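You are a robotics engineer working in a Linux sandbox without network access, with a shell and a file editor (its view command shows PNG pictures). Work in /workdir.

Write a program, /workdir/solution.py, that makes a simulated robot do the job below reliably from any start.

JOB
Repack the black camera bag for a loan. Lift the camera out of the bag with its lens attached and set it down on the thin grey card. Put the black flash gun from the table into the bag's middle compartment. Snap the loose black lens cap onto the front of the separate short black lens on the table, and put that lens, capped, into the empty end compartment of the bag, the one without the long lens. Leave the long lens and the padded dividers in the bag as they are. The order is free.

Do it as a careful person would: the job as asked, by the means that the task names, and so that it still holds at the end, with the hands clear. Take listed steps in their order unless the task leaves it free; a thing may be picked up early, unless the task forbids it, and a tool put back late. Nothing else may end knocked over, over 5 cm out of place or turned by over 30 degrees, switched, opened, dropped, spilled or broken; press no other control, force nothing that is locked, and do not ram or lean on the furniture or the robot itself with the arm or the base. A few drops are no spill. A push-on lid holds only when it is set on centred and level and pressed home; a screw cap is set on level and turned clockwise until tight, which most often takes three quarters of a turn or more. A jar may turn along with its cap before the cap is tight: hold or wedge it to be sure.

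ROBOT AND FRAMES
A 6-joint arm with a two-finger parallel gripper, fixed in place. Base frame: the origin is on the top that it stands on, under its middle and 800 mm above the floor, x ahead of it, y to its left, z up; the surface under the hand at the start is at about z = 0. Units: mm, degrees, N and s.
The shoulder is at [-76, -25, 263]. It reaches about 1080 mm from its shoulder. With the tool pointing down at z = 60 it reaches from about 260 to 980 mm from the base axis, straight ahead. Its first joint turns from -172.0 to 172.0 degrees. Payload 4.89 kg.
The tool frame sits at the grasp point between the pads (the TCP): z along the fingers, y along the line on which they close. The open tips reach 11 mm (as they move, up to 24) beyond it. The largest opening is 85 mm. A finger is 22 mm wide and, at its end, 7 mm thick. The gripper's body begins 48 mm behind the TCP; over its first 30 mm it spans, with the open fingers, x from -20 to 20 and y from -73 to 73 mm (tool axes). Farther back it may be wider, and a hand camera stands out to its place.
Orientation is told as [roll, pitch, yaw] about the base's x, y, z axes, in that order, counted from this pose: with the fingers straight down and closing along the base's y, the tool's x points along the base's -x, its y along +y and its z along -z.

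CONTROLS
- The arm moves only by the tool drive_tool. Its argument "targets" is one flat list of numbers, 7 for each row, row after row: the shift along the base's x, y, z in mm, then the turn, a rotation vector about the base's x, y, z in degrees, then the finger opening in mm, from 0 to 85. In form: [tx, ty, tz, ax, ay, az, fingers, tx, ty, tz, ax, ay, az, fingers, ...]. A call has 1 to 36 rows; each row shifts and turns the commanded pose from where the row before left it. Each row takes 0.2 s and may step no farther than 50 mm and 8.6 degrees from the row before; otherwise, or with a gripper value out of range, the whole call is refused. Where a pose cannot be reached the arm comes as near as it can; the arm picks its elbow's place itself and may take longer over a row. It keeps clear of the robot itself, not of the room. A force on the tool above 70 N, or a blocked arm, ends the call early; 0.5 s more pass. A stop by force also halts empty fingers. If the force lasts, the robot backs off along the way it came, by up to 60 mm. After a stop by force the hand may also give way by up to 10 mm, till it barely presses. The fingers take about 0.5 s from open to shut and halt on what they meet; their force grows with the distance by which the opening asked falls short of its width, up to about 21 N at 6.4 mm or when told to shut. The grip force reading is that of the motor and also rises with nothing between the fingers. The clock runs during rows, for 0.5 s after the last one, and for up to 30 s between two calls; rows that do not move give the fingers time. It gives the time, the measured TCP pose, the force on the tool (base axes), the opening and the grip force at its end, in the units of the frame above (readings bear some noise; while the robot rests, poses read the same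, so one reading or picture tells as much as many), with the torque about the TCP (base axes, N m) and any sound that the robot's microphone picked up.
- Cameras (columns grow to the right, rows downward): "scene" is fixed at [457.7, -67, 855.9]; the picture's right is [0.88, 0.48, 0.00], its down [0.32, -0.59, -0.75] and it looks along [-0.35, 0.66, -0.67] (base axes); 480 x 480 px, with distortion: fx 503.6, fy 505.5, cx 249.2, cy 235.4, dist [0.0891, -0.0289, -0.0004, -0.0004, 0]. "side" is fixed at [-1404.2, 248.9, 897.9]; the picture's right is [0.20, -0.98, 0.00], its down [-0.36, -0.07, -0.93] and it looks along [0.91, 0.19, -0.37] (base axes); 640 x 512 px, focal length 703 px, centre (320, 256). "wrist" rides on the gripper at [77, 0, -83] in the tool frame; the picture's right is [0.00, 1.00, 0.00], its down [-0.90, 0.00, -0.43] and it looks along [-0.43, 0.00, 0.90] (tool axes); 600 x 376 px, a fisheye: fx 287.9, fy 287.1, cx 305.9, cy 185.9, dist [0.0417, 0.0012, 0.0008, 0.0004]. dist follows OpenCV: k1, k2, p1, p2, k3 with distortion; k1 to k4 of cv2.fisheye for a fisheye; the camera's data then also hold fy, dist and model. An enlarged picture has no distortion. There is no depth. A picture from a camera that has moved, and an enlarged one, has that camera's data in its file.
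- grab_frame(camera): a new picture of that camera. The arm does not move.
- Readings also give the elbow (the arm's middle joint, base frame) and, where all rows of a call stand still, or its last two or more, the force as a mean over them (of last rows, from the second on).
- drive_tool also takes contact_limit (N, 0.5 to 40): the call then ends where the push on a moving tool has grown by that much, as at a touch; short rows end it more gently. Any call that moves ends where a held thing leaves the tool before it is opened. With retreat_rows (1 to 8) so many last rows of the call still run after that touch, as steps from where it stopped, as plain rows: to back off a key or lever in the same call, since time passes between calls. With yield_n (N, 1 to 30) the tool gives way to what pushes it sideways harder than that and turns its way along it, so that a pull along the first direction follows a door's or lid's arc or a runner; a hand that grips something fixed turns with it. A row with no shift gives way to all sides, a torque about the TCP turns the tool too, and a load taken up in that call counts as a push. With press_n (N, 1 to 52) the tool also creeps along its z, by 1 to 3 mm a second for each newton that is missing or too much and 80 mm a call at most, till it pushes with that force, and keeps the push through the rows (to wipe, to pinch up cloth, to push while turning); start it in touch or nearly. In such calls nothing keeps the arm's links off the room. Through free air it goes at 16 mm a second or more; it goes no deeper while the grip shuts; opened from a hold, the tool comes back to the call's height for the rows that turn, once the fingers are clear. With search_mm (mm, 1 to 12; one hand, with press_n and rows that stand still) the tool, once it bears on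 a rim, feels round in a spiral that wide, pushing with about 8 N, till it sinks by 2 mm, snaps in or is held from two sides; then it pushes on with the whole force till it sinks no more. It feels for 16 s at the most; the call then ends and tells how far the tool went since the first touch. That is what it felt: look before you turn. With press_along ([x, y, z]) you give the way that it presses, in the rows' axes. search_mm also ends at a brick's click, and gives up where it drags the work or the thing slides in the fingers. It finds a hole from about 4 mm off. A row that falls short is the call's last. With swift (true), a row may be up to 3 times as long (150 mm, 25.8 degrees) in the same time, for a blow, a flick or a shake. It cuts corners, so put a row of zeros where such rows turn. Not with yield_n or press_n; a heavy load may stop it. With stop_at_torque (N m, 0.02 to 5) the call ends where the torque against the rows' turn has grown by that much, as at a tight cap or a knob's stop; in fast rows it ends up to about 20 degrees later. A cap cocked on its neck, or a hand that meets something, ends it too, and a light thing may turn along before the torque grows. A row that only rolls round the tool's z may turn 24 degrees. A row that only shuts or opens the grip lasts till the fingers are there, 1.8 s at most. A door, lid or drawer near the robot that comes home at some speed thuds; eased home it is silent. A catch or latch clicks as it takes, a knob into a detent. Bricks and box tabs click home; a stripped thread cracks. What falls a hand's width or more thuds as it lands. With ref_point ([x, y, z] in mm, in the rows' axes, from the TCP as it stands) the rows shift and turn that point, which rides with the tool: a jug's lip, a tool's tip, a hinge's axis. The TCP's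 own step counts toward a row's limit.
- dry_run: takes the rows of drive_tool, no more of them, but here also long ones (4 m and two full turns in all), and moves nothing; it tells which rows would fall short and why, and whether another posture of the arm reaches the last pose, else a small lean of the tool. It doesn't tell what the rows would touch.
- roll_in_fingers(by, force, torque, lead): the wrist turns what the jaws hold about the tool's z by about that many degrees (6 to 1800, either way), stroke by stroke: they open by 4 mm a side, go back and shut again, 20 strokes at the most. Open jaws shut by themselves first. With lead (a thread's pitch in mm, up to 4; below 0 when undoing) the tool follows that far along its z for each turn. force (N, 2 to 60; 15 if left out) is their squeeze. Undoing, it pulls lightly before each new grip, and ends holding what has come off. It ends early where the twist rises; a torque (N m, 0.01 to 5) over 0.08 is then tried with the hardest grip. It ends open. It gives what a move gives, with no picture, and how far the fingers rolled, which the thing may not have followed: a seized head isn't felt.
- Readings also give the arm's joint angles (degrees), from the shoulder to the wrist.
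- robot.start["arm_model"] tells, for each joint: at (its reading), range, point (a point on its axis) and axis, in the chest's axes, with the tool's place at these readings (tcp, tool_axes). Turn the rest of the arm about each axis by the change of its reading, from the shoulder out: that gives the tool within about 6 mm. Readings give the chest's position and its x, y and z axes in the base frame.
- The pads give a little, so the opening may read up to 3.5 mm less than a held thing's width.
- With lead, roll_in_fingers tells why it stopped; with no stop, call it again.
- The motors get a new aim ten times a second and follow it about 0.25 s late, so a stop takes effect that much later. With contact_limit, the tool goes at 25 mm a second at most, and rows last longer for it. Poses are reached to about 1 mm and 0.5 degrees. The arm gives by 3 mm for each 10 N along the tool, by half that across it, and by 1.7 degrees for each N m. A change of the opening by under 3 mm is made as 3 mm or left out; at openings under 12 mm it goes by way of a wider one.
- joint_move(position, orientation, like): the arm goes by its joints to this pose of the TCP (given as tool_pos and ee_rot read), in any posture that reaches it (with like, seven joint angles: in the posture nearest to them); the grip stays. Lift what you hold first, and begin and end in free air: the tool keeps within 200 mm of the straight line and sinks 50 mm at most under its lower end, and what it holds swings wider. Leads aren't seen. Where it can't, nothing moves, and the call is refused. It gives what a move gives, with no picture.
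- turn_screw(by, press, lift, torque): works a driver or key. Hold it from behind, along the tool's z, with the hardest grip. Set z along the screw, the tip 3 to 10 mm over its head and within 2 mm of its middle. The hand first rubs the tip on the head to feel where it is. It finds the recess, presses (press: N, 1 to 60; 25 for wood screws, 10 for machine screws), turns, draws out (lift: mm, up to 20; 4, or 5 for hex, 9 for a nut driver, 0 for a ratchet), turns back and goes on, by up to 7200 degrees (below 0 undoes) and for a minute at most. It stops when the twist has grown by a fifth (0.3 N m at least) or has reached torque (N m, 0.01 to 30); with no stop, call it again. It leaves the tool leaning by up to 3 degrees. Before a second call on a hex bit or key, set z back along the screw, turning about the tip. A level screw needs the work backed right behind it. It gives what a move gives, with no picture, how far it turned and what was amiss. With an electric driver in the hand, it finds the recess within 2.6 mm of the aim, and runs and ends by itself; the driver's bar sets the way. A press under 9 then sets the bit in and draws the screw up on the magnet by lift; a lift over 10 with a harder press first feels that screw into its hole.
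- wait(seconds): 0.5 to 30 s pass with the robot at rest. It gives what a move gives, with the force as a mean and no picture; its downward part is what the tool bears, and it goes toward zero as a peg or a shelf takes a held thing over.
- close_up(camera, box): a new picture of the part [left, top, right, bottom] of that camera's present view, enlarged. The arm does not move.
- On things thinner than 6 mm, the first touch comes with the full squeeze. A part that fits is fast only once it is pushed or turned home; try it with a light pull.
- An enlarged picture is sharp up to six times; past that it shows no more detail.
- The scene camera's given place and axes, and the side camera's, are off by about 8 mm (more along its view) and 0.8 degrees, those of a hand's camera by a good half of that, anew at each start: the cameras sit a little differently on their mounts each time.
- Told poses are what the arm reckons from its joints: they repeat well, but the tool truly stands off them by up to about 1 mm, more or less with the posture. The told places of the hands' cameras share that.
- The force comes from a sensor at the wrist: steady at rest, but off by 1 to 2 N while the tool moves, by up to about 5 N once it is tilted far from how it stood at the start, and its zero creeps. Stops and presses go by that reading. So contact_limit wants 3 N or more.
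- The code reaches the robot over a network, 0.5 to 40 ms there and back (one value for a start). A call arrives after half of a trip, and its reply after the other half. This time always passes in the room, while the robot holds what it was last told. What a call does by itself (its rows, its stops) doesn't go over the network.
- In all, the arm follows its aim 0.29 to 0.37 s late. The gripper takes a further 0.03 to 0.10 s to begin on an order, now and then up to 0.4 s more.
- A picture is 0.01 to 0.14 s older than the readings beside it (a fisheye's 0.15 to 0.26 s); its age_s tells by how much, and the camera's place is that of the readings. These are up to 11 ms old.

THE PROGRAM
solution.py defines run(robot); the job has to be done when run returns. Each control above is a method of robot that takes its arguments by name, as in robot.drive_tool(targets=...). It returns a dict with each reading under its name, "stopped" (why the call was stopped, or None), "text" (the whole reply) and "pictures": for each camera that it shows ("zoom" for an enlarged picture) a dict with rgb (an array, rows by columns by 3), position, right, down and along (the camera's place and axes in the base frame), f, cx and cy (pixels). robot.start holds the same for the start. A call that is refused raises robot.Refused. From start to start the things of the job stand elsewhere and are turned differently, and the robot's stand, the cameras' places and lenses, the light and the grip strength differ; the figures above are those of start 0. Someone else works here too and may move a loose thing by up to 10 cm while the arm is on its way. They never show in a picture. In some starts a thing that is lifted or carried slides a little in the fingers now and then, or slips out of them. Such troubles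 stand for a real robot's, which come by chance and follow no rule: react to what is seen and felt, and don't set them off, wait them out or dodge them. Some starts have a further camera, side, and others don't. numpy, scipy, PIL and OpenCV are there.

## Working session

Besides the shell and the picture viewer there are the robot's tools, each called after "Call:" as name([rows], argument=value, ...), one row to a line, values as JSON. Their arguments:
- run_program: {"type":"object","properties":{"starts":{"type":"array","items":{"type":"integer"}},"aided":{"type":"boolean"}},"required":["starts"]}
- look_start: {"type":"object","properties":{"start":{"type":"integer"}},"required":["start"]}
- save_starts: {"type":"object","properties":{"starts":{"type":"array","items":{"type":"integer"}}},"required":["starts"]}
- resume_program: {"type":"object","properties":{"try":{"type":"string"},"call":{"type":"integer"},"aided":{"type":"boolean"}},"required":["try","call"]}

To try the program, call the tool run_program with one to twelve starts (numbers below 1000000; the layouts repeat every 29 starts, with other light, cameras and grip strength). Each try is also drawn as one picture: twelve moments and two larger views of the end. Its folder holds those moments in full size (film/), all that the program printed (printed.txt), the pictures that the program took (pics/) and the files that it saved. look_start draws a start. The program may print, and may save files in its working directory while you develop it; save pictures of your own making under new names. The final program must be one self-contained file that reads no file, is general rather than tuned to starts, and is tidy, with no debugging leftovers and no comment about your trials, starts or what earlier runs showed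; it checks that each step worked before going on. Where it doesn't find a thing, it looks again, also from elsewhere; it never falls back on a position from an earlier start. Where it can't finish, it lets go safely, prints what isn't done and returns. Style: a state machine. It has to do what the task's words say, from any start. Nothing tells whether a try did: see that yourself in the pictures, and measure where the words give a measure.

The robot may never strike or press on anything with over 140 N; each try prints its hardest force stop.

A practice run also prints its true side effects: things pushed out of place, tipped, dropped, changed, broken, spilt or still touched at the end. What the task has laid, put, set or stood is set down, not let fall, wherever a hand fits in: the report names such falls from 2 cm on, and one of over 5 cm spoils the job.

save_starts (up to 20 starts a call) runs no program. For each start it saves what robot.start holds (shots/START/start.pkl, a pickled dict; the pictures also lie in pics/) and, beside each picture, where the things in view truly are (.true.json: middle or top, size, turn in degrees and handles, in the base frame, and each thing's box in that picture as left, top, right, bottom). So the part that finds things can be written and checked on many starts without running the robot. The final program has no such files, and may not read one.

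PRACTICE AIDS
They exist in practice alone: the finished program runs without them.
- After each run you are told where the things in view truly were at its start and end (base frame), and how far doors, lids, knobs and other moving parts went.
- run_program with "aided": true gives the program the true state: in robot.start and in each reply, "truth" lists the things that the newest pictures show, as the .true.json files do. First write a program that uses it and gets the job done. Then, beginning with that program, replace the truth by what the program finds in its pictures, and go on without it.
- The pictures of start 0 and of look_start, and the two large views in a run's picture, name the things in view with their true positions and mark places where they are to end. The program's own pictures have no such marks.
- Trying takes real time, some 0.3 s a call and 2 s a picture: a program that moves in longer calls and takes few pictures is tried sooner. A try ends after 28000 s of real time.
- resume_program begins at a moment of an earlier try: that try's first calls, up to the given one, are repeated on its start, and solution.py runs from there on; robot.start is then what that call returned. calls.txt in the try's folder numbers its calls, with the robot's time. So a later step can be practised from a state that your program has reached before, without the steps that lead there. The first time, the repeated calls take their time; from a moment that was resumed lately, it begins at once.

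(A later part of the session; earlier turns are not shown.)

View /workdir/pics/m.png

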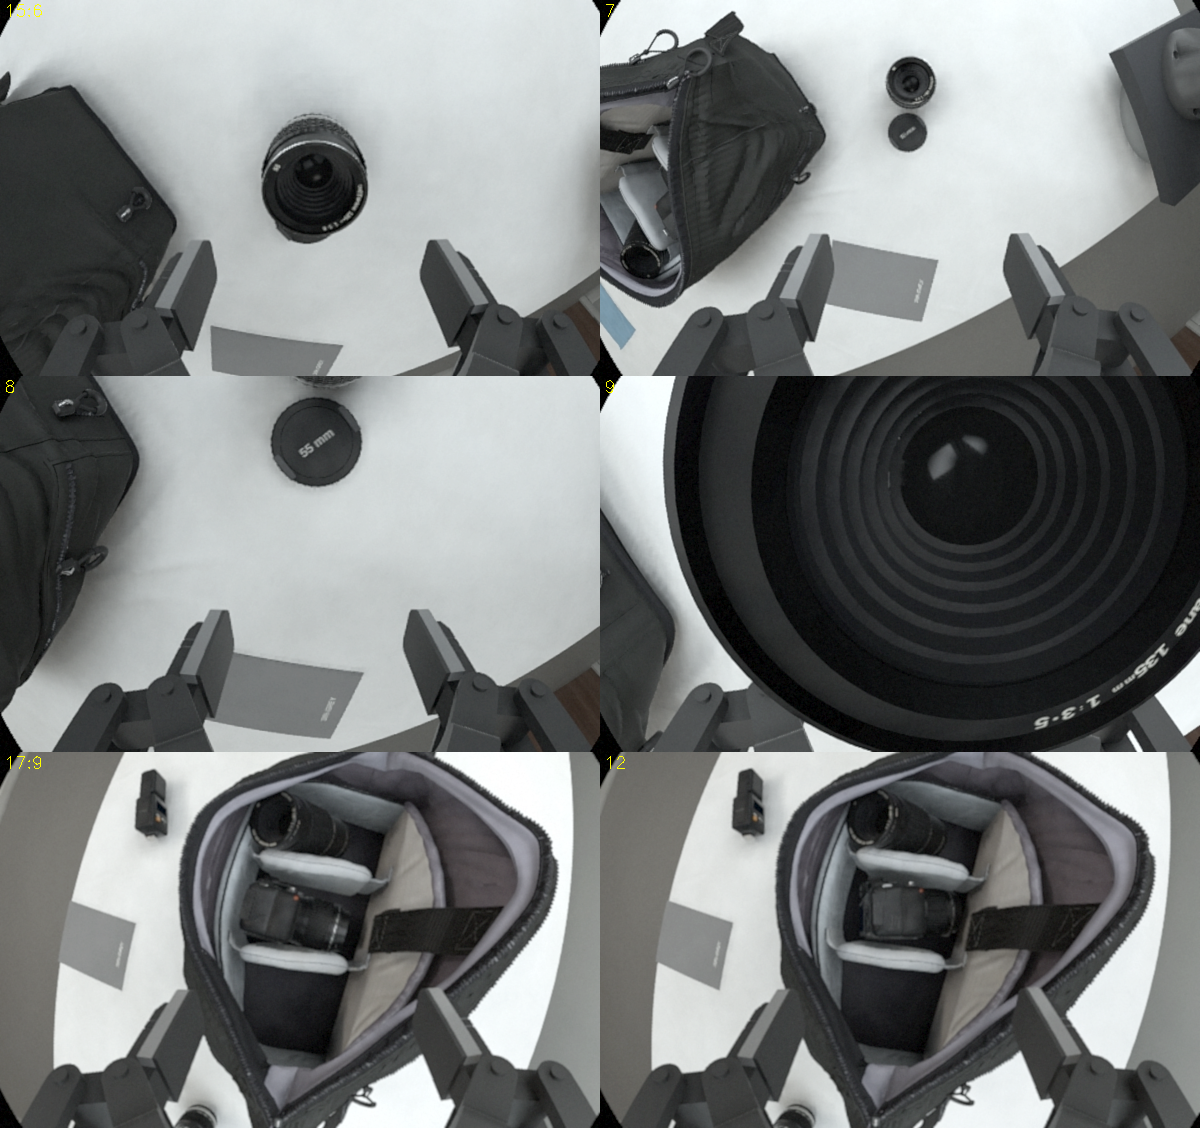

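```bash
cd /workdir && wc -l dev/main.py && sed -n 1,420p dev/main.py
```

```text
1176 dev/main.py
"""Repack a camera bag: cap onto the short lens, camera onto the grey card, lens and flash gun into the bag.

Everything is found with the wrist camera, by fitting the things' outlines against the white table and a
plan of the bag to its inside. The camera's mounting error is solved for from those same sightings.

A pose of the hand is [x, y, z, yaw, lean]; a positive lean tips the fingers toward the wrist camera's side.
A place of a thing is [x, y, z, yaw]. Units are mm, degrees and N.
"""
import math
from collections import namedtuple
from enum import Enum, auto

import cv2
import numpy as np
from scipy import ndimage
from scipy.optimize import minimize
from scipy.spatial import ConvexHull
from scipy.spatial.transform import Rotation


class Setback(Exception):
    """A step didn't work out."""


# ---------------------------------------------------------------- geometry

def spin(angle):
    c, s = math.cos(math.radians(angle)), math.sin(math.radians(angle))
    return np.array([[c, -s, 0.0], [s, c, 0.0], [0.0, 0.0, 1.0]])


def placed(points, place):
    """Points of a thing's own frame in the base frame."""
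    return np.asarray(points, float) @ spin(place[3]).T + place[:3]


def nearest_turn(angle, reference):
    return reference + (angle - reference + 180) % 360 - 180


def apart(a, b):
    return math.hypot(a[0] - b[0], a[1] - b[1])


def over(place, z):
    return np.array([place[0], place[1], z], float)


def block(xs, ys, zs, bevel=0.0):
    corners = np.array([(x, y, z) for x in xs for y in ys for z in zs], float)
    inward = np.sign(corners.mean(0) - corners) * bevel
    return np.vstack([corners + inward * (1 - axis) for axis in np.eye(3)])


def drum(radius, bottom, top):
    angles = np.linspace(0, 2 * math.pi, 48, endpoint=False)
    return np.array([(radius * math.cos(a), radius * math.sin(a), z) for a in angles for z in (bottom, top)])


# ---------------------------------------------------------------- the things

# parts: convex pieces; tones: brightness relative to the table; girth: range of the largest circle
# inside its silhouette; yaws: headings from which a fit is started.
Shape = namedtuple('Shape', 'name parts tones girth yaws')
DARK, GREY = (0.0, 0.33), (0.3, 0.75)
SHADE = 0.5  # the share of its tone that a thing keeps in a shadow
LENS_HEIGHT, CAP_HEIGHT, CAP_WIDTH = 84, 5, 60
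CAP = Shape('lens cap', [drum(30.1, 0, 4)], DARK, (20, 42), [0])
CAP_LABEL = ((-14, 14), (-14, 14), 4)  # a level patch: x, y, height
LENS = Shape('short lens', [drum(30.2, 60, LENS_HEIGHT), drum(33.2, 31, 64), drum(29.5, 6, 40)], DARK, (22, 55), [0])
CAPPED_LENS = LENS._replace(parts=[drum(30.2, 60, LENS_HEIGHT + 4), *LENS.parts[1:]])
FLASH = Shape('flash gun', [block((-40, 20), (-19, 19), (0, 60), 3.5), block((26, 75), (-15, 15), (4, 56), 3.5),
                            block((-44, 48), (-13, 13), (8, 52), 1)], DARK, (14, 55), range(0, 360, 30))
CARD = Shape('grey card', [block((-90, 90), (-65, 65), (0, 2))], GREY, (40, 80), range(0, 180, 30))

# The bag's frame: origin under the middle compartment, x toward the back wall, y toward the long lens.
# BAG_PLAN is its inside as seen from BAG_VIEWPOINT, dark to light, drawn at the height of the dividers'
# tops; rows run along x and columns along y.
BAG_PLAN = np.array([[' .:+#'.index(mark) for mark in row] for row in (
    '....:+::.     :++:...............:##: .:###',
    '....::..    .:+:. ............... .##...+##',
    '+::.....    ::...::::+++++++:::... :#+...##',
    '#:..... .   ...:+++#########++:.    :#: ..#',
    ':....      .:++++:::::::::::...      +#....',
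    '....  .  .:++::............: .       .++...',
    '..   .  .:::....   ..     .+:.        .#: .',
    '.. .   .::...::      ...  :#+.         :+..',
    '      ..... .##   ......  +##.        ..:: ',
    '            .##. ......  .:##.  ....  ...:.',
    '            .##:  .      .:##.        ..:.:',
    '            .##:  ...   ..:##.        ..:..',
    '             ##:    . ....:##:       ...:. ',
    '             ##+         .:##+       ..::. ',
    '.            ###.        .:##+       ..:+: ',
    '.            +##.        .:###      ...:+. ',
    '.            :##:        .:###       ..:+. ',
    '.            .##:        .:###.      .::+. ',
    '.            .##+  ..    .:+##.     ..::+. ',
    '.             ##+ ..:.   .:+##.     ..:::. ',
    '.             +##  ..     :+##.     ...::. ',
    '.             :#:         .:#+       ..::. ',
    '.              :           .:.       ...:. ',
    ':.     ....:...........::. .:.:::.......:. ',
    ':::...::::::::..::.... .::...:::::::::.... ',
    '.::+:++++++++:::::.     .:+::::++++++++::. ',
    ' ..:++++++++++++++:      :+++++########+:. ',
    '. ..:++++++++++++++      :###########+::.  ',
    '..  .::+:+++++++#++.     .##########++:.   ',
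)], np.float32)
PLAN_CELL, DIVIDER_TOP = 8, 142
BAG_VIEWPOINT = (10, -25, 470)
BAG_CORNERS = [(-150, 20, 192), (-148, 60, 195), (-125, 110, 200), (-92, 168, 140), (35, 215, 245), (120, 215, 130),
               (171, 99, 275), (171, -11, 280), (100, -110, 270), (105, -251, 150), (45, -262, 245), (-70, -245, 90),
               (-115, -180, 40), (-132, -90, 150)]
BAG_FACES = ConvexHull([(x, y, z) for x, y, top in BAG_CORNERS for z in (0, top)]).equations
OVER_BAG = 340
END_COMPARTMENT = ((-15, 45), (-145, -90), 100)  # the patches that the lens and the flash gun cover
MIDDLE_COMPARTMENT = ((-45, 55), (-25, 25), 70)
CAMERA_DOT = np.array([-13, 13.5, 133])  # the orange dot on the camera's grip

# Poses of the hand in the bag's frame. The grip on the camera ends above the keys on its back.
CAMERA_GRIP = np.array([-38.5, 0, 132.5, -90, 0])
CAMERA_WAY_OUT = [(-40, 0, 265, -90, 0), (-55, -25, 350, -90, 3), (-75, -45, 368, -90, 3)]
LENS_WAY_IN = [(18, -92, 345, -66, -3), (20, -88, 300, -66, -12), (26, -90, 205, -72, -21),
               (28, -94, 160, -77, -22), (19, -107, 122, -71, -16), (14, -111, 104, -72, -14)]
FLASH_WAY_IN = [(0, -22, 335, 4, 0), (4, -8, 260, 4, -8), (8, -2.5, 160, 4, -10)]

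# A load in the hand: how far it hangs below the TCP, the range of its width, and its points in the tool frame.
Load = namedtuple('Load', 'name hang widths points')
HELD_CAP = Load(CAP.name, 20, (57, 63), None)
HELD_LENS = Load(LENS.name, 62, (58, 70), None)
HELD_FLASH = Load(FLASH.name, 100, (34, 42), None)
HELD_CAMERA = Load('camera', 122, (59, 71), block((-48, 46), (-40, 105), (-5, 122)))
HELD_CAMERA_DOT = (-13.5, 25.5, 123)  # once it is set down, from the point under the hand


# ---------------------------------------------------------------- the arm

FINGERS_DOWN = np.diag([-1.0, 1.0, -1.0])
BASE_AXIS, SHOULDER_HEIGHT = np.array([60.0, 0.0]), 263
WRIST_CAMERA = np.array([77.0, 0.0, -83.0])
OPEN, SHUT = 85.0, 0.0
# The hand as balls in the tool frame: x, y, z, radius.
HAND_BALLS = np.array([(0, 38, 5, 18), (0, -38, 5, 18), (0, 52, -45, 24), (0, -52, -45, 24),
                       (80, 0, -97, 22), (-40, 0, -100, 20), (0, 0, -150, 45), (0, 0, -242, 55)], float)


def hand_axes(yaw, lean):
    return Rotation.from_euler('ZY', [yaw, lean], degrees=True).as_matrix() @ FINGERS_DOWN


def hand_pose(point, yaw, lean, offset=(0, 0, 0)):
    """The pose that brings a point of the tool frame (offset) to a point of the base frame."""
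    return np.array([*(np.asarray(point[:3], float) - hand_axes(yaw, lean) @ offset), yaw, lean])


def raised(pose, rise):
    return pose + np.array([0, 0, rise, 0, 0])


def backed_off(pose, distance):
    return hand_pose(pose, pose[3], pose[4], (0, 0, distance))


def tip_length(opening):
    """How far the finger tips reach beyond the TCP."""
    return math.sqrt(57.5 ** 2 - (opening / 2 - 5.7) ** 2) - 33


def bearing(point):
    return math.degrees(math.atan2(point[1] - BASE_AXIS[1], point[0] - BASE_AXIS[0]))


def round_base(start, goal):
    """Poses from one to another, on an arc round the robot's base where a straight line would cut it close."""
    count = 2 + int(abs(bearing(goal) - bearing(start)) / 50)
    way = np.linspace(start, goal, count)
    polar = np.linspace(*((bearing(pose), apart(pose, BASE_AXIS)) for pose in (start, goal)), count)
    way[:, :2] = [BASE_AXIS + radius * spin(angle)[:2, 0] for angle, radius in polar]
    return way


# amiss: too far (1), too near (-1) or in reach (0); roll: the last joint's angle; balls: the forearm's end.
Posture = namedtuple('Posture', 'amiss roll balls')


def posture(pose):
    side, _, along = hand_axes(pose[3], pose[4]).T
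    wrist = pose[:3] - 242 * along - (*BASE_AXIS, SHOULDER_HEIGHT)
    swing = math.atan2(wrist[1], wrist[0]) - math.asin(134 / max(math.hypot(*wrist[:2]), 134))
    outward, across = spin(math.degrees(swing)).T[:2]
    link = np.cross(across, along)
    link /= np.linalg.norm(link)
    out, up = (wrist + 100 * link) @ outward, wrist[2] + 100 * link[2]
    span = math.hypot(out, up)
    roll = math.degrees(math.atan2(np.cross(link, side) @ along, side @ link))
    upper_arm = math.atan2(up, out) + math.acos(min(1.0, (425 ** 2 + span ** 2 - 392 ** 2) / (850 * span)))
    amiss = 1 if span > 810 else -1 if out < 160 or math.degrees(upper_arm) > 103 else 0
    balls = [(*(pose[:3] - 242 * along + 100 * link - aside * across), 45) for aside in (0, 50, 100, 145)]
    return Posture(amiss, nearest_turn(roll, math.degrees(swing) - pose[3]), np.array(balls))


def reachable(pose):
    amiss, roll, balls = posture(pose)
    return not amiss and abs(roll) < 171 and balls[:, 2].min() > 130


def into_reach(pose):
    """The pose, shifted toward or away from the base until the arm reaches it."""
    pose = np.array(pose, float)
    outward = spin(bearing(pose))[:2, 0]
    for _ in range(150):
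        amiss = posture(pose).amiss
        if not amiss:
            break
        pose[:2] -= 2 * amiss * outward
    return pose


def unwound(pose):
    """The same pose with the yaw that keeps the last joint in its range."""
    pose = np.array(pose, float)
    for _ in range(2):
        roll = posture(pose).roll
        pose[3] += roll - np.clip(nearest_turn(roll, 0), -170, 170)
    return pose


class Arm:
    """Moves the hand along straight lines and watches what it holds."""

    def __init__(self, robot):
        self.robot = robot
        self.reply = robot.start
        self.opening = OPEN
        self.load = None
        self.lost = None
        self.heard = ''
        self.resync()

    @property
    def tcp(self):
        return np.array(self.reply['tool_pos'], float)

    @property
    def tool(self):
        return Rotation.from_euler('xyz', self.reply['ee_rot'], degrees=True).as_matrix() @ FINGERS_DOWN

    @property
    def gap(self):
        return float(np.clip(self.reply['opening'], SHUT, OPEN))

    def resync(self):
        """Take the measured pose as the commanded one."""
        self.axes = self.tool
        yaw, lean, _ = Rotation.from_matrix(self.axes @ FINGERS_DOWN).as_euler('ZYX', degrees=True)
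        joints = self.reply['joint angles']
        self.pose = np.array([*self.tcp, nearest_turn(yaw, joints[0] - joints[-1]), lean])

    def drive(self, poses, **options):
        """One row for each pose. False if a touch or a force ended the move."""
        rows = []
        for pose in poses:
            axes = hand_axes(pose[3], pose[4])
            turn = Rotation.from_matrix(axes @ self.axes.T).as_rotvec(degrees=True)
            rows.append([*(pose[:3] - self.pose[:3]), *turn, self.opening])
            self.pose, self.axes = np.array(pose, float), axes
        for first in range(0, len(rows), 36):
            self.reply = self.robot.drive_tool(targets=np.ravel(rows[first:first + 36]).tolist(), **options)
            lines = self.reply['text'].split('\n')
            self.heard += ' '.join(line for line in lines if line.startswith('heard'))
            short = 'out of reach' in self.reply['text']
            if self.reply['stopped'] or short:
                self.resync()
            if self.load and not self.load.widths[0] < self.gap < self.load.widths[1]:
                self.lost, self.load = (self.load.name, self.tcp), None
                raise Setback(f'the {self.lost[0]} slipped out of the fingers')
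            if short:
                raise Setback('a pose was out of reach')
            if self.reply['stopped']:
                return False
        return True

    def line(self, poses, pace):
        steps, start = [], self.pose
        for pose in poses:
            change = pose - start
            count = math.ceil(max(np.linalg.norm(change[:3]) / pace, math.hypot(*change[3:]) / min(7, pace / 2), 0.5))
            steps += [start + change * (i + 1) / count for i in range(count)]
            start = pose
        return steps

    def move(self, *poses, pace=None):
        """Through free air, bending the way where it would leave the arm's reach."""
        steps = [into_reach(step) for step in self.line(poses, pace or (35 if self.load else 40))]
        if not self.drive(self.line(steps, 45) + steps[-1:] * 2):
            raise Setback('the hand ran into something')
        self.resync()

    def feel(self, *poses, force, pace=5):
        """Slowly, as far as the first touch. True if there was one."""
        return not self.drive(self.line(poses, pace), contact_limit=force)

    def rest(self):
        self.drive([self.pose] * 2)

    def fingers(self, opening):
        self.opening, self.load = opening, None
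        self.rest()

    def grip(self, load):
        self.fingers(SHUT)
        if not load.widths[0] < self.gap < load.widths[1]:
            raise Setback(f'the fingers missed the {load.name}')
        self.load = load

    def press(self, force):
        self.drive([self.pose] * 5, press_n=force)


# ---------------------------------------------------------------- seeing

class View:
    """A picture of the wrist camera. mount is that camera's error: a shift and a turn in its own axes."""

    def __init__(self, picture, mount, arm):
        self.picture, self.mount = picture, mount
        self.origin = np.array(picture['position'], float)
        self.axes = np.column_stack([picture[key] for key in ('right', 'down', 'along')])
        light = np.asarray(picture['rgb'], np.float32).mean(2) ** 2
        grey = np.sqrt(cv2.GaussianBlur(light, (0, 0), 0.6))
        self.tone = grey / np.percentile(grey, 90)
        self.free = np.zeros(grey.shape, np.uint8)
        self.free[3:-3, 3:-3] = 1
        half, tip = arm.gap / 2, tip_length(arm.gap)
        profile = ((half - 4, tip + 4), (half + 16, tip + 4), (half + 38, tip - 50), (76, -70), (10, -66),
                   (half - 4, tip - 45))
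        screens = [np.array([(x, side * y, z) for x in (-17, 17) for y, z in profile]) for side in (-1, 1)]
        if arm.load and arm.load.points is not None:
            screens.append(arm.load.points)
        for points in screens:
            pixels = self.project(points @ arm.tool.T + arm.tcp)
            cv2.fillConvexPoly(self.free, cv2.convexHull(pixels.astype(np.int32)), 0)

    def camera(self, mount=None):
        mount = self.mount if mount is None else mount
        turn = Rotation.from_rotvec(mount[3:], degrees=True).as_matrix()
        return self.origin + self.axes @ mount[:3], self.axes @ turn

    def local(self, points):
        origin, axes = self.camera()
        return (np.asarray(points, float) - origin) @ axes

    def at_height(self, ray, z, mount=None):
        """Where a ray, given in the camera's axes, comes to a height."""
        origin, axes = self.camera(mount)
        ray = axes @ ray
        return origin + ray * (z - origin[2]) / ray[2]

    def flat(self, points):
        """Points as a camera without distortion would show them."""
        q = self.local(points)
        return (300 * q[:, :2] / np.maximum(q[:, 2:], 1)).astype(np.float32)

    def project(self, points):
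        picture, q = self.picture, self.local(points)
        if picture.get('model') == 'fisheye':
            radius = np.hypot(q[..., 0], q[..., 1]) + 1e-9
            angle = np.arctan2(radius, q[..., 2])
            scale = angle * np.polyval([*picture['dist'][3::-1], 1], angle ** 2) / radius
        else:
            scale = 1 / np.maximum(q[..., 2], 1)
        focal = picture['f'], picture.get('fy', picture['f'])
        return q[..., :2] * scale[..., None] * focal + (picture['cx'], picture['cy'])

    def sample(self, pixels):
        """The brightness at these pixels, and whether the hand leaves them free."""
        maps = pixels[..., 0].astype(np.float32), pixels[..., 1].astype(np.float32)
        return cv2.remap(self.tone, *maps, cv2.INTER_LINEAR), cv2.remap(self.free, *maps, cv2.INTER_NEAREST) > 0

    def plan(self, z, half, cell, yaw=0):
        """The picture laid onto a level grid under the camera."""
        steps = np.arange(-half, half + cell / 2, cell)
        grid = np.stack(np.broadcast_arrays(steps[:, None], steps[None, :], 0.0), -1)
        grid = placed(grid, np.array([*self.origin[:2], z, yaw]))
        return (grid, *self.sample(self.project(grid)))


def outline(view, shape, place):
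    """Points of the shape that lie on its silhouette, with their pixels and outward normals."""
    hulls = []
    for part in shape.parts:
        flat = view.flat(placed(part, place))
        order = cv2.convexHull(flat, returnPoints=False)[:, 0]
        hulls.append((part[order], flat[order]))
    points, ahead = [], []
    for corners, hull in hulls:
        ring = np.vstack([corners, corners[:1]])
        run = np.r_[0, np.cumsum(np.linalg.norm(np.diff(ring, axis=0), axis=1))]
        at = np.arange(1.0, run[-1] - 1, 3.0)
        here, there = (np.column_stack([np.interp(s, run, axis) for axis in ring.T]) for s in (at, at + 0.3))
        bare = [all(other is hull or cv2.pointPolygonTest(other, spot, False) < 0 for _, other in hulls)
                for spot in view.flat(placed(here, place)).tolist()]
        points.append(here[bare])
        ahead.append(there[bare])
    points = np.vstack(points)
    pixels = view.project(placed(points, place))
    along = view.project(placed(np.vstack(ahead), place)) - pixels
    return points, pixels, along[:, ::-1] * (1, -1) / (np.linalg.norm(along, axis=1, keepdims=True) + 1e-9)


def find_edges(view, shape, place, span):
    """Steps from the thing's tone to a lighter one, within span pixels of its expected silhouette.

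    Returns the shape's points that have one, the steps' pixels and normals, the share of the silhouette
    that is in view, and the share of that which lies right on a step. Where a grey thing borders on
    something darker, its silhouette counts as hidden.
    """
    points, pixels, normals = outline(view, shape, place)
    steps = np.arange(-span - 3, span + 3.25, 0.5)
```

```bash
cd /workdir && sed -n 420,800p dev/main.py
```

```text
    steps = np.arange(-span - 3, span + 3.25, 0.5)
    tone, free = view.sample(pixels[:, None] + steps[:, None] * normals[:, None])
    inner, outer = np.minimum(tone[:, :-12], tone[:, 2:-10]), np.minimum(tone[:, 10:-2], tone[:, 12:])
    likely = (inner > SHADE * shape.tones[0]) & (inner < shape.tones[1] + 0.1) & (outer > np.maximum(0.3, 1.2 * inner))
    rise = (tone[:, 8:-4] - tone[:, 4:-8]) * (likely & free[:, :-12] & free[:, 12:])
    best = np.argmax(rise * (1 - 0.3 * np.abs(steps[6:-6]) / span), axis=1)
    rows, near = np.arange(len(points))[:, None], best[:, None] + np.arange(2, 11)
    slope = np.maximum(tone[rows, near + 1] ** 2 - tone[rows, near - 1] ** 2, 0) ** 2
    offset = (slope * steps[near]).sum(1) / (slope.sum(1) + 1e-9)
    found = rise.max(1) > 0.06
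    visible = free[:, span * 2:-span * 2].all(1) & (found | (tone[:, -1] > 1.5 * shape.tones[0]))
    slack = max(1.3, 0.8 * view.picture['f'] / np.linalg.norm(view.local(place[:3])))
    support = np.sum(found & visible & (np.abs(offset) < slack)) / max(visible.sum(), 1)
    return points[found], (pixels + offset[:, None] * normals)[found], normals[found], visible.mean(), support


Fit = namedtuple('Fit', 'place visible support')


def fit(view, shape, place):
    """Slide, raise and turn the shape until its silhouette lies on the picture's edges."""
    place = np.array(place, float)
    level, leeway = place[2], 12 + 0.02 * np.linalg.norm(view.local(place[:3]))
    nudges = np.eye(4 if len(shape.yaws) > 1 else 3, 4)
    for span, stiffness in ((10, 100), (10, 100), (6, 0.02), (4, 0.02), (3, 0.02), (3, 0.02)):
        points, pixels, normals, visible, _ = find_edges(view, shape, place, span)
        if len(points) < 10 or abs(place[2] - level) > leeway:
            return Fit(place, visible, 0.0)
        error, *nudged = (((view.project(placed(points, place + nudge)) - pixels) * normals).sum(1)
                          for nudge in (0, *nudges))
        slopes = (np.array(nudged) - error).T
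        spring = stiffness * nudges[:, 2]
        change = np.zeros(len(nudges))
        for _ in range(4):
            weighted = slopes.T / (1 + ((error + slopes @ change) / (0.3 * span)) ** 2)
            change = -np.linalg.solve(weighted @ slopes + np.diag(spring + 0.02),
                                      weighted @ error + spring * (place[2] - level))
        place += change @ nudges
    return Fit(place, *find_edges(view, shape, place, 3)[3:])


def fit_capped_lens(view, place):
    """The best fit of the lens with the cap lying on it, and how far the cap juts out along the fit's yaw."""
    fits = [(fit(view, CAPPED_LENS, place), 0)]
    for overhang in (3, 6, 9, 12, 15, 18, 22) if fits[0][0].support < 0.8 else ():
        shape = LENS._replace(parts=[*LENS.parts, CAP.parts[0] + (overhang, 0, LENS_HEIGHT)], yaws=range(0, 360, 45))
        fits += [(fit(view, shape, (*place[:3], yaw)), overhang) for yaw in shape.yaws]
    return max(fits, key=lambda pair: pair[0].support)


def top_of(shape):
    return max(part[:, 2].max() for part in shape.parts)


def blobs(view, shape):
    """Middles of the patches on the white table that have about the shape's tone and size."""
    cell = 4
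    grid, tone, free = view.plan(top_of(shape) / 2, 800, cell)
    labels, count = ndimage.label(ndimage.binary_opening(free & (tone > 0.7), iterations=2))
    if not count:
        return []
    sizes = np.bincount(labels.ravel())[1:]
    white = np.isin(labels, 1 + np.flatnonzero(sizes > 0.15 * sizes.max())).astype(np.uint8)
    table = cv2.fillConvexPoly(np.zeros_like(white), cv2.convexHull(cv2.findNonZero(white)), 1) > 0
    patches = table & free & (tone > shape.tones[0]) & (tone < shape.tones[1])
    depth = cell * ndimage.distance_transform_edt(ndimage.binary_closing(patches, iterations=2))
    smooth = ndimage.gaussian_filter(depth, 1.5)
    peaks = (smooth == ndimage.maximum_filter(smooth, 9)) & (depth > shape.girth[0]) & (depth < shape.girth[1])
    return [point for point in grid[peaks] if 250 < apart(point, BASE_AXIS) < 1120]


def has_tone(view, shape, place):
    """Whether the inside of the silhouette is mostly as dark as the thing."""
    _, pixels, _ = outline(view, shape, place)
    middle = pixels.mean(0)
    tone, free = view.sample(middle + (pixels - middle) * np.array([0.3, 0.55, 0.8])[:, None, None])
    return free.any() and np.mean(((tone > SHADE * shape.tones[0]) & (tone < shape.tones[1] + 0.07))[free]) > 0.65


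def detect(view, shape):
    """The best fit of the thing anywhere in the picture, or None."""
    fits = [fit(view, shape, (x, y, 0, yaw)) for x, y, _ in blobs(view, shape) for yaw in shape.yaws]
    fits = [f for f in fits if f.visible * f.support > 0.66 and has_tone(view, shape, f.place)]
    return max(fits, key=lambda f: f.visible * f.support, default=None)


def match_bag(view):
    """The bag's place at which its plan is most like the picture, and that likeness (up to 1)."""
    best = -1.0, None
    for yaw in range(0, 360, 6):
        grid, tone, free = view.plan(DIVIDER_TOP, 520, PLAN_CELL, yaw)
        tone = np.where(free, np.minimum(tone, 1), 0.3).astype(np.float32)
        scores = cv2.matchTemplate(tone, BAG_PLAN, cv2.TM_CCOEFF_NORMED)
        i, j = np.unravel_index(np.argmax(scores), scores.shape)
        if scores[i, j] > best[0]:
            best = scores[i, j], np.r_[grid[i + BAG_PLAN.shape[0] // 2, j + BAG_PLAN.shape[1] // 2, :2], yaw]
    xs, ys = ((np.arange(3 * n) - (3 * n - 1) / 2) * PLAN_CELL / 3 for n in BAG_PLAN.shape)
    cells = np.stack(np.broadcast_arrays(xs[:, None], ys[None, :], DIVIDER_TOP), -1)

    def unlikeness(guess):
        tone, free = (cv2.resize(layer.astype(np.float32), BAG_PLAN.shape[::-1], interpolation=cv2.INTER_AREA)
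                      for layer in view.sample(view.project(placed(cells, np.insert(guess, 2, 0)))))
        seen = free > 0.99
        return -np.corrcoef(tone[seen], BAG_PLAN[seen])[0, 1] if seen.mean() > 0.4 else 0.0

    simplex = best[1] + np.vstack([np.zeros(3), 3 * np.eye(3)])
    result = minimize(unlikeness, best[1], method='Nelder-Mead',
                      options={'initial_simplex': simplex, 'xatol': 0.1, 'fatol': 1e-3})
    return np.insert(result.x, 2, 0), -result.fun


def orange_dot(view, z):
    """Where the one small orange spot of an enlarged picture lies at this height, or None."""
    rgb = cv2.GaussianBlur(np.asarray(view.picture['rgb'], np.float32), (0, 0), 2)
    warmth = (rgb[..., 0] - rgb[..., 2]) / (rgb.sum(2) + 60)
    warmth -= np.median(warmth)
    labels, _ = ndimage.label(warmth > max(0.12, 0.6 * warmth.max()))
    if warmth.max() < 0.15:
        return None
    rows, columns = np.nonzero(labels == labels.flat[np.argmax(warmth)])
    picture = view.picture
    ray = np.array([columns.mean() - picture['cx'], rows.mean() - picture['cy'], picture['f']])
    return view.at_height(ray, z)


def shows_detail(view, place, patch):
    """Whether a level patch in a thing's frame shows edges or lettering rather than a plain surface."""
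    xs, ys, z = patch
    points = np.stack(np.broadcast_arrays(np.arange(*xs, 0.5)[:, None], np.arange(*ys, 0.5)[None, :], z), -1)
    tone, _ = view.sample(view.project(placed(points, place)))
    detail = cv2.GaussianBlur(tone, (0, 0), 1.5) - cv2.GaussianBlur(tone, (0, 0), 5)
    return np.percentile(np.abs(detail), 97) > 0.14 * np.median(tone)


class Eyes:
    """Keeps track of the things on the table and of the wrist camera's mounting error."""

    def __init__(self, robot, arm):
        self.robot, self.arm = robot, arm
        self.mount = np.zeros(6)
        self.shapes = {shape.name: shape for shape in (CAP, LENS, CARD, FLASH)}
        self.places = {}
        self.last_known = {}
        self.sightings = {}
        self.pairs = []
        self.last = None

    def enlarge(self, view, point, half):
        height, width = view.tone.shape
        u, v = np.clip(view.project(point), half, (width - half, height - half)).astype(int).tolist()
        reply = self.robot.close_up(camera='wrist', box=[u - half, v - half, u + half, v + half])
        return View(reply['pictures']['zoom'], self.mount, self.arm)

    def look(self, wanted=None):
        """Take a picture and note the things in it. The wanted one is forgotten if it isn't seen."""
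        view = self.last = View(self.robot.grab_frame(camera='wrist')['pictures']['wrist'], self.mount, self.arm)
        for name, shape in self.shapes.items():
            if self.arm.load and self.arm.load.name == name:
                continue
            found = fit(view, shape, self.places[name]) if name in self.places else None
            visible, support = (0.15, 0.6) if name == wanted else (0.8, 0.75)
            if not (found and found.visible > visible and found.support > support and has_tone(view, shape, found.place)):
                found = detect(view, shape)
            if found:
                self.note(view, shape, found)
            elif name == wanted:
                self.places.pop(name, None)
        return view

    def note(self, view, shape, found):
        height = 0.7 * top_of(shape)
        ray = view.local(found.place[:3] + (0, 0, height))
        if found.support > 0.8 and found.visible > 0.3:
            earlier = self.sightings.setdefault(shape.name, [])
            self.pairs += [(other, (view, ray), height) for other in earlier[-4:]]
            earlier.append((view, ray))
            self.calibrate()
        place = np.array([*view.at_height(ray, height)[:2], 0, found.place[3]])
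        self.places[shape.name] = self.last_known[shape.name] = place

    def forget(self, name):
        self.places.pop(name, None)
        self.sightings.pop(name, None)

    def calibrate(self):
        """Find the mounting error at which sightings of one thing agree; a thing that was moved is an outlier."""
        def gaps(mount):
            return np.array([(a.at_height(ray_a, z, mount) - b.at_height(ray_b, z, mount))[:2]
                             / (0.1 + 0.001 * (np.linalg.norm(ray_a) + np.linalg.norm(ray_b)))
                             for (a, ray_a), (b, ray_b), z in self.pairs]).reshape(-1, 2)

        start = gaps(np.zeros(6))
        slopes = np.stack([gaps(nudge) - start for nudge in np.eye(6)], -1)
        prior = np.diag(1 / np.array([5, 5, 6, 0.4, 0.4, 0.4]) ** 2)
        mount = np.zeros(6)
        for scale in (20, 10, 5, 3, 2, 2):
            weights = 1 / (1 + np.sum((start + slopes @ mount) ** 2, 1) / scale ** 2) ** 2
            weighted = slopes * weights[:, None, None]
            mount = -np.linalg.solve(np.einsum('nki,nkj->ij', weighted, slopes) + prior,
                                     np.einsum('nki,nk->i', weighted, start))
        self.mount[:] = mount


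# ---------------------------------------------------------------- the job

class State(Enum):
    NEXT_PART = auto()
    SURVEY = auto()
    PICK_CAP = auto()
    FLIP_CAP = auto()
    SEAT_CAP = auto()
    CHECK_CAP = auto()
    CENTRE_CAP = auto()
    PRESS_CAP = auto()
    FIND_CARD = auto()
    LIFT_CAMERA = auto()
    SET_CAMERA = auto()
    CHECK_CAMERA = auto()
    CHECK_LENS = auto()
    PICK_LENS = auto()
    STOW_LENS = auto()
    CHECK_FLASH = auto()
    PICK_FLASH = auto()
    STOW_FLASH = auto()
    FINISH = auto()


# A part of the job: its first state, and the parts that have to be done before it.
Part = namedtuple('Part', 'words first needs')
FINDING = Part('finding the bag', State.SURVEY, ())
CAPPING = Part('snapping the cap onto the short lens', State.PICK_CAP, (FINDING,))
UNPACKING = Part('setting the camera on the grey card', State.FIND_CARD, (FINDING,))
PARTS = [FINDING, CAPPING, UNPACKING,
         Part('putting the capped lens into the end compartment', State.CHECK_LENS, (CAPPING,)),
         Part('putting the flash gun into the middle compartment', State.CHECK_FLASH, (UNPACKING,))]
TRIES = 8
ANY_YAW = [(yaw, 0) for yaw in range(-330, 331, 15)]


class Job:
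    def __init__(self, robot):
        self.robot = robot
        self.arm = Arm(robot)
        self.eyes = Eyes(robot, self.arm)
        self.bag = None
        self.camera_out = None
        self.cap_top = None
        self.overhang = 0
        self.way_up = []
        self.way_back = []
        self.part = None
        self.done = set()
        self.setbacks = dict.fromkeys(PARTS, 0)
        self.lifted = set()

    # -- getting about

    def in_bag(self, *poses):
        """Poses of the bag's frame in the base frame."""
        return [unwound([*placed(pose[:3], self.bag), pose[3] + self.bag[3], pose[4]]) for pose in poses]

    def from_bag(self, point):
        """The distance of a point from the bag, negative within it."""
        if self.bag is None:
            return 0.0
        return np.max(BAG_FACES @ (*(point - self.bag[:3]) @ spin(self.bag[3]), 1))

    def posts(self, ignore):
        """What stands on the table, as upright posts: x, y, radius, height."""
        places = {name: place for name, place in self.eyes.places.items() if name != ignore}
        posts = []
        if LENS.name in places:
            posts.append((*places[LENS.name][:2], 34, LENS_HEIGHT + CAP_HEIGHT))
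        if FLASH.name in places:
            posts += [(x, y, 28, 60) for x, y, _ in placed([(-25, 0, 0), (15, 0, 0), (55, 0, 0)], places[FLASH.name])]
        if self.camera_out is not None:
            posts += [(x, y, 50, 125) for x, y, _ in placed([(0, 0, 0), (0, 65, 0)], self.camera_out)]
        return posts

    def room(self, pose, ignore):
        """How far the hand and its load stay from the bag and the other things at a pose."""
        balls = HAND_BALLS
        if self.arm.load is HELD_CAMERA:
            balls = np.vstack([balls, (0, 0, 75, 48), (0, 70, 65, 38)])
        balls = np.column_stack([balls[:, :3] @ hand_axes(pose[3], pose[4]).T + pose[:3], balls[:, 3]])
        posts = self.posts(ignore)
        return min(min([self.from_bag(centre), *(max(apart(centre, p) - p[2], centre[2] - p[3]) for p in posts)]) - radius
                   for *centre, radius in np.vstack([balls, posture(pose).balls]))

    def travel(self, goal):
        """Up, across and down, no higher than the way calls for."""
        start, load = self.arm.pose, self.arm.load
        way = round_base(start, goal)
        near_bag = min(self.from_bag(over(pose, 0)) for leg in np.linspace(way[:-1], way[1:], 12) for pose in leg) < 125
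        tallest = max([post[3] for post in self.posts(load and load.name)], default=0)
        height = max(start[2], goal[2], tallest + 35 + (load.hang if load else 24))
        if near_bag and (apart(start, goal) > 40 or abs(start[3] - goal[3]) > 10):
            height = max(height, OVER_BAG)
        way[:, 2] = height
        self.arm.move(*way, goal)

    def look_down(self, point, turn, lean=10):
        """Bring the wrist camera to a point, with the hand turned so far from the arm's heading."""
        self.travel(into_reach(hand_pose(point, bearing(point) + turn, lean, WRIST_CAMERA)))

    def sweep(self, heading):
        """Pictures from high over the table, first at this bearing and then farther and farther from it."""
        for offset, radius, turn in ((0, 660, -90), (-25, 660, -90), (25, 660, -90), (0, 520, 90), (-12, 800, -150),
                                     (-55, 640, -90), (55, 640, -90), (-90, 640, -90), (90, 640, -90)):
            angle = np.clip(heading + offset, -145, 160)
            self.look_down((*(BASE_AXIS + radius * spin(angle)[:2, 0]), 600), turn)
            yield self.eyes.look()

    def search(self, shape):
        """Look for a thing where it last was, then from high up and from several sides. True once it is seen."""
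        if self.arm.load:
            raise Setback(f'the {shape.name} has to be looked for with an empty hand')
        if shape.name in self.eyes.last_known:
            point = over(self.eyes.last_known[shape.name], 450)
            self.travel(into_reach(unwound(hand_pose(point, self.arm.pose[3], 15, WRIST_CAMERA))))
            self.eyes.look()
        return shape.name in self.eyes.places or any(shape.name in self.eyes.places
                                                     for _ in self.sweep(bearing(self.bag) + 8))

    def choose(self, shape, place, stations, options, least_room=-15):
        """Of the options for working at a thing, the one with the most room and the least turning.

        stations(place, option) gives the poses to look from and to work at. An option's last entry is its own cost.
        """
        merits = {}
        for option in options:
            poses = stations(place, option)
            if all(map(reachable, poses)):
                room = min(self.room(pose, shape.name) for pose in poses)
                if room > least_room:
                    merits[option] = min(room, 35) - 0.03 * abs(poses[0][3] - self.arm.pose[3]) - option[-1]
        if not merits:
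            raise Setback(f'the hand cannot get at the {shape.name}')
        return max(merits, key=merits.get)

    def approach(self, shape, stations, options, **demands):
        """Go to look at a thing from close by. Returns the option that was chosen."""
        for _ in range(4):
            if shape.name not in self.eyes.places and not self.search(shape):
                raise Setback(f'the {shape.name} is nowhere to be seen')
            guess = self.eyes.places[shape.name]
            option = self.choose(shape, guess, stations, options, **demands)
            self.travel(stations(guess, option)[0])
            self.eyes.look(shape.name)
            place = self.eyes.places.get(shape.name)
            if place is not None and apart(place, guess) < 12 and abs(nearest_turn(2 * (place[3] - guess[3]), 0)) < 20:
                return option
        raise Setback(f'the {shape.name} was not where it had been seen')

    def confirm(self, shape):
        """A last look at a thing that the hand is about to touch."""
        before = self.eyes.places[shape.name]
        self.eyes.look(shape.name)
        place = self.eyes.places.get(shape.name)
        if place is None or apart(place, before) > 5:
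            raise Setback(f'the {shape.name} is no longer under the hand')
        return place

    def measure_bag(self, lead):
        """Look into the bag from its viewpoint. Returns that view, or None if no bag is there."""
        for _ in range(4):
            point = placed(BAG_VIEWPOINT, lead)
            self.look_down(point, -145, 25)
            view = self.eyes.look()
            lead, likeness = match_bag(view)
            if likeness < 0.55:
                return None
            if apart(placed(BAG_VIEWPOINT, lead), point) < 8:
                self.bag = lead
                return view if likeness > 0.7 else None
        return None

    def find_bag(self, heading):
        view = None if self.bag is None else self.measure_bag(self.bag)
        if view is not None:
            return view
```

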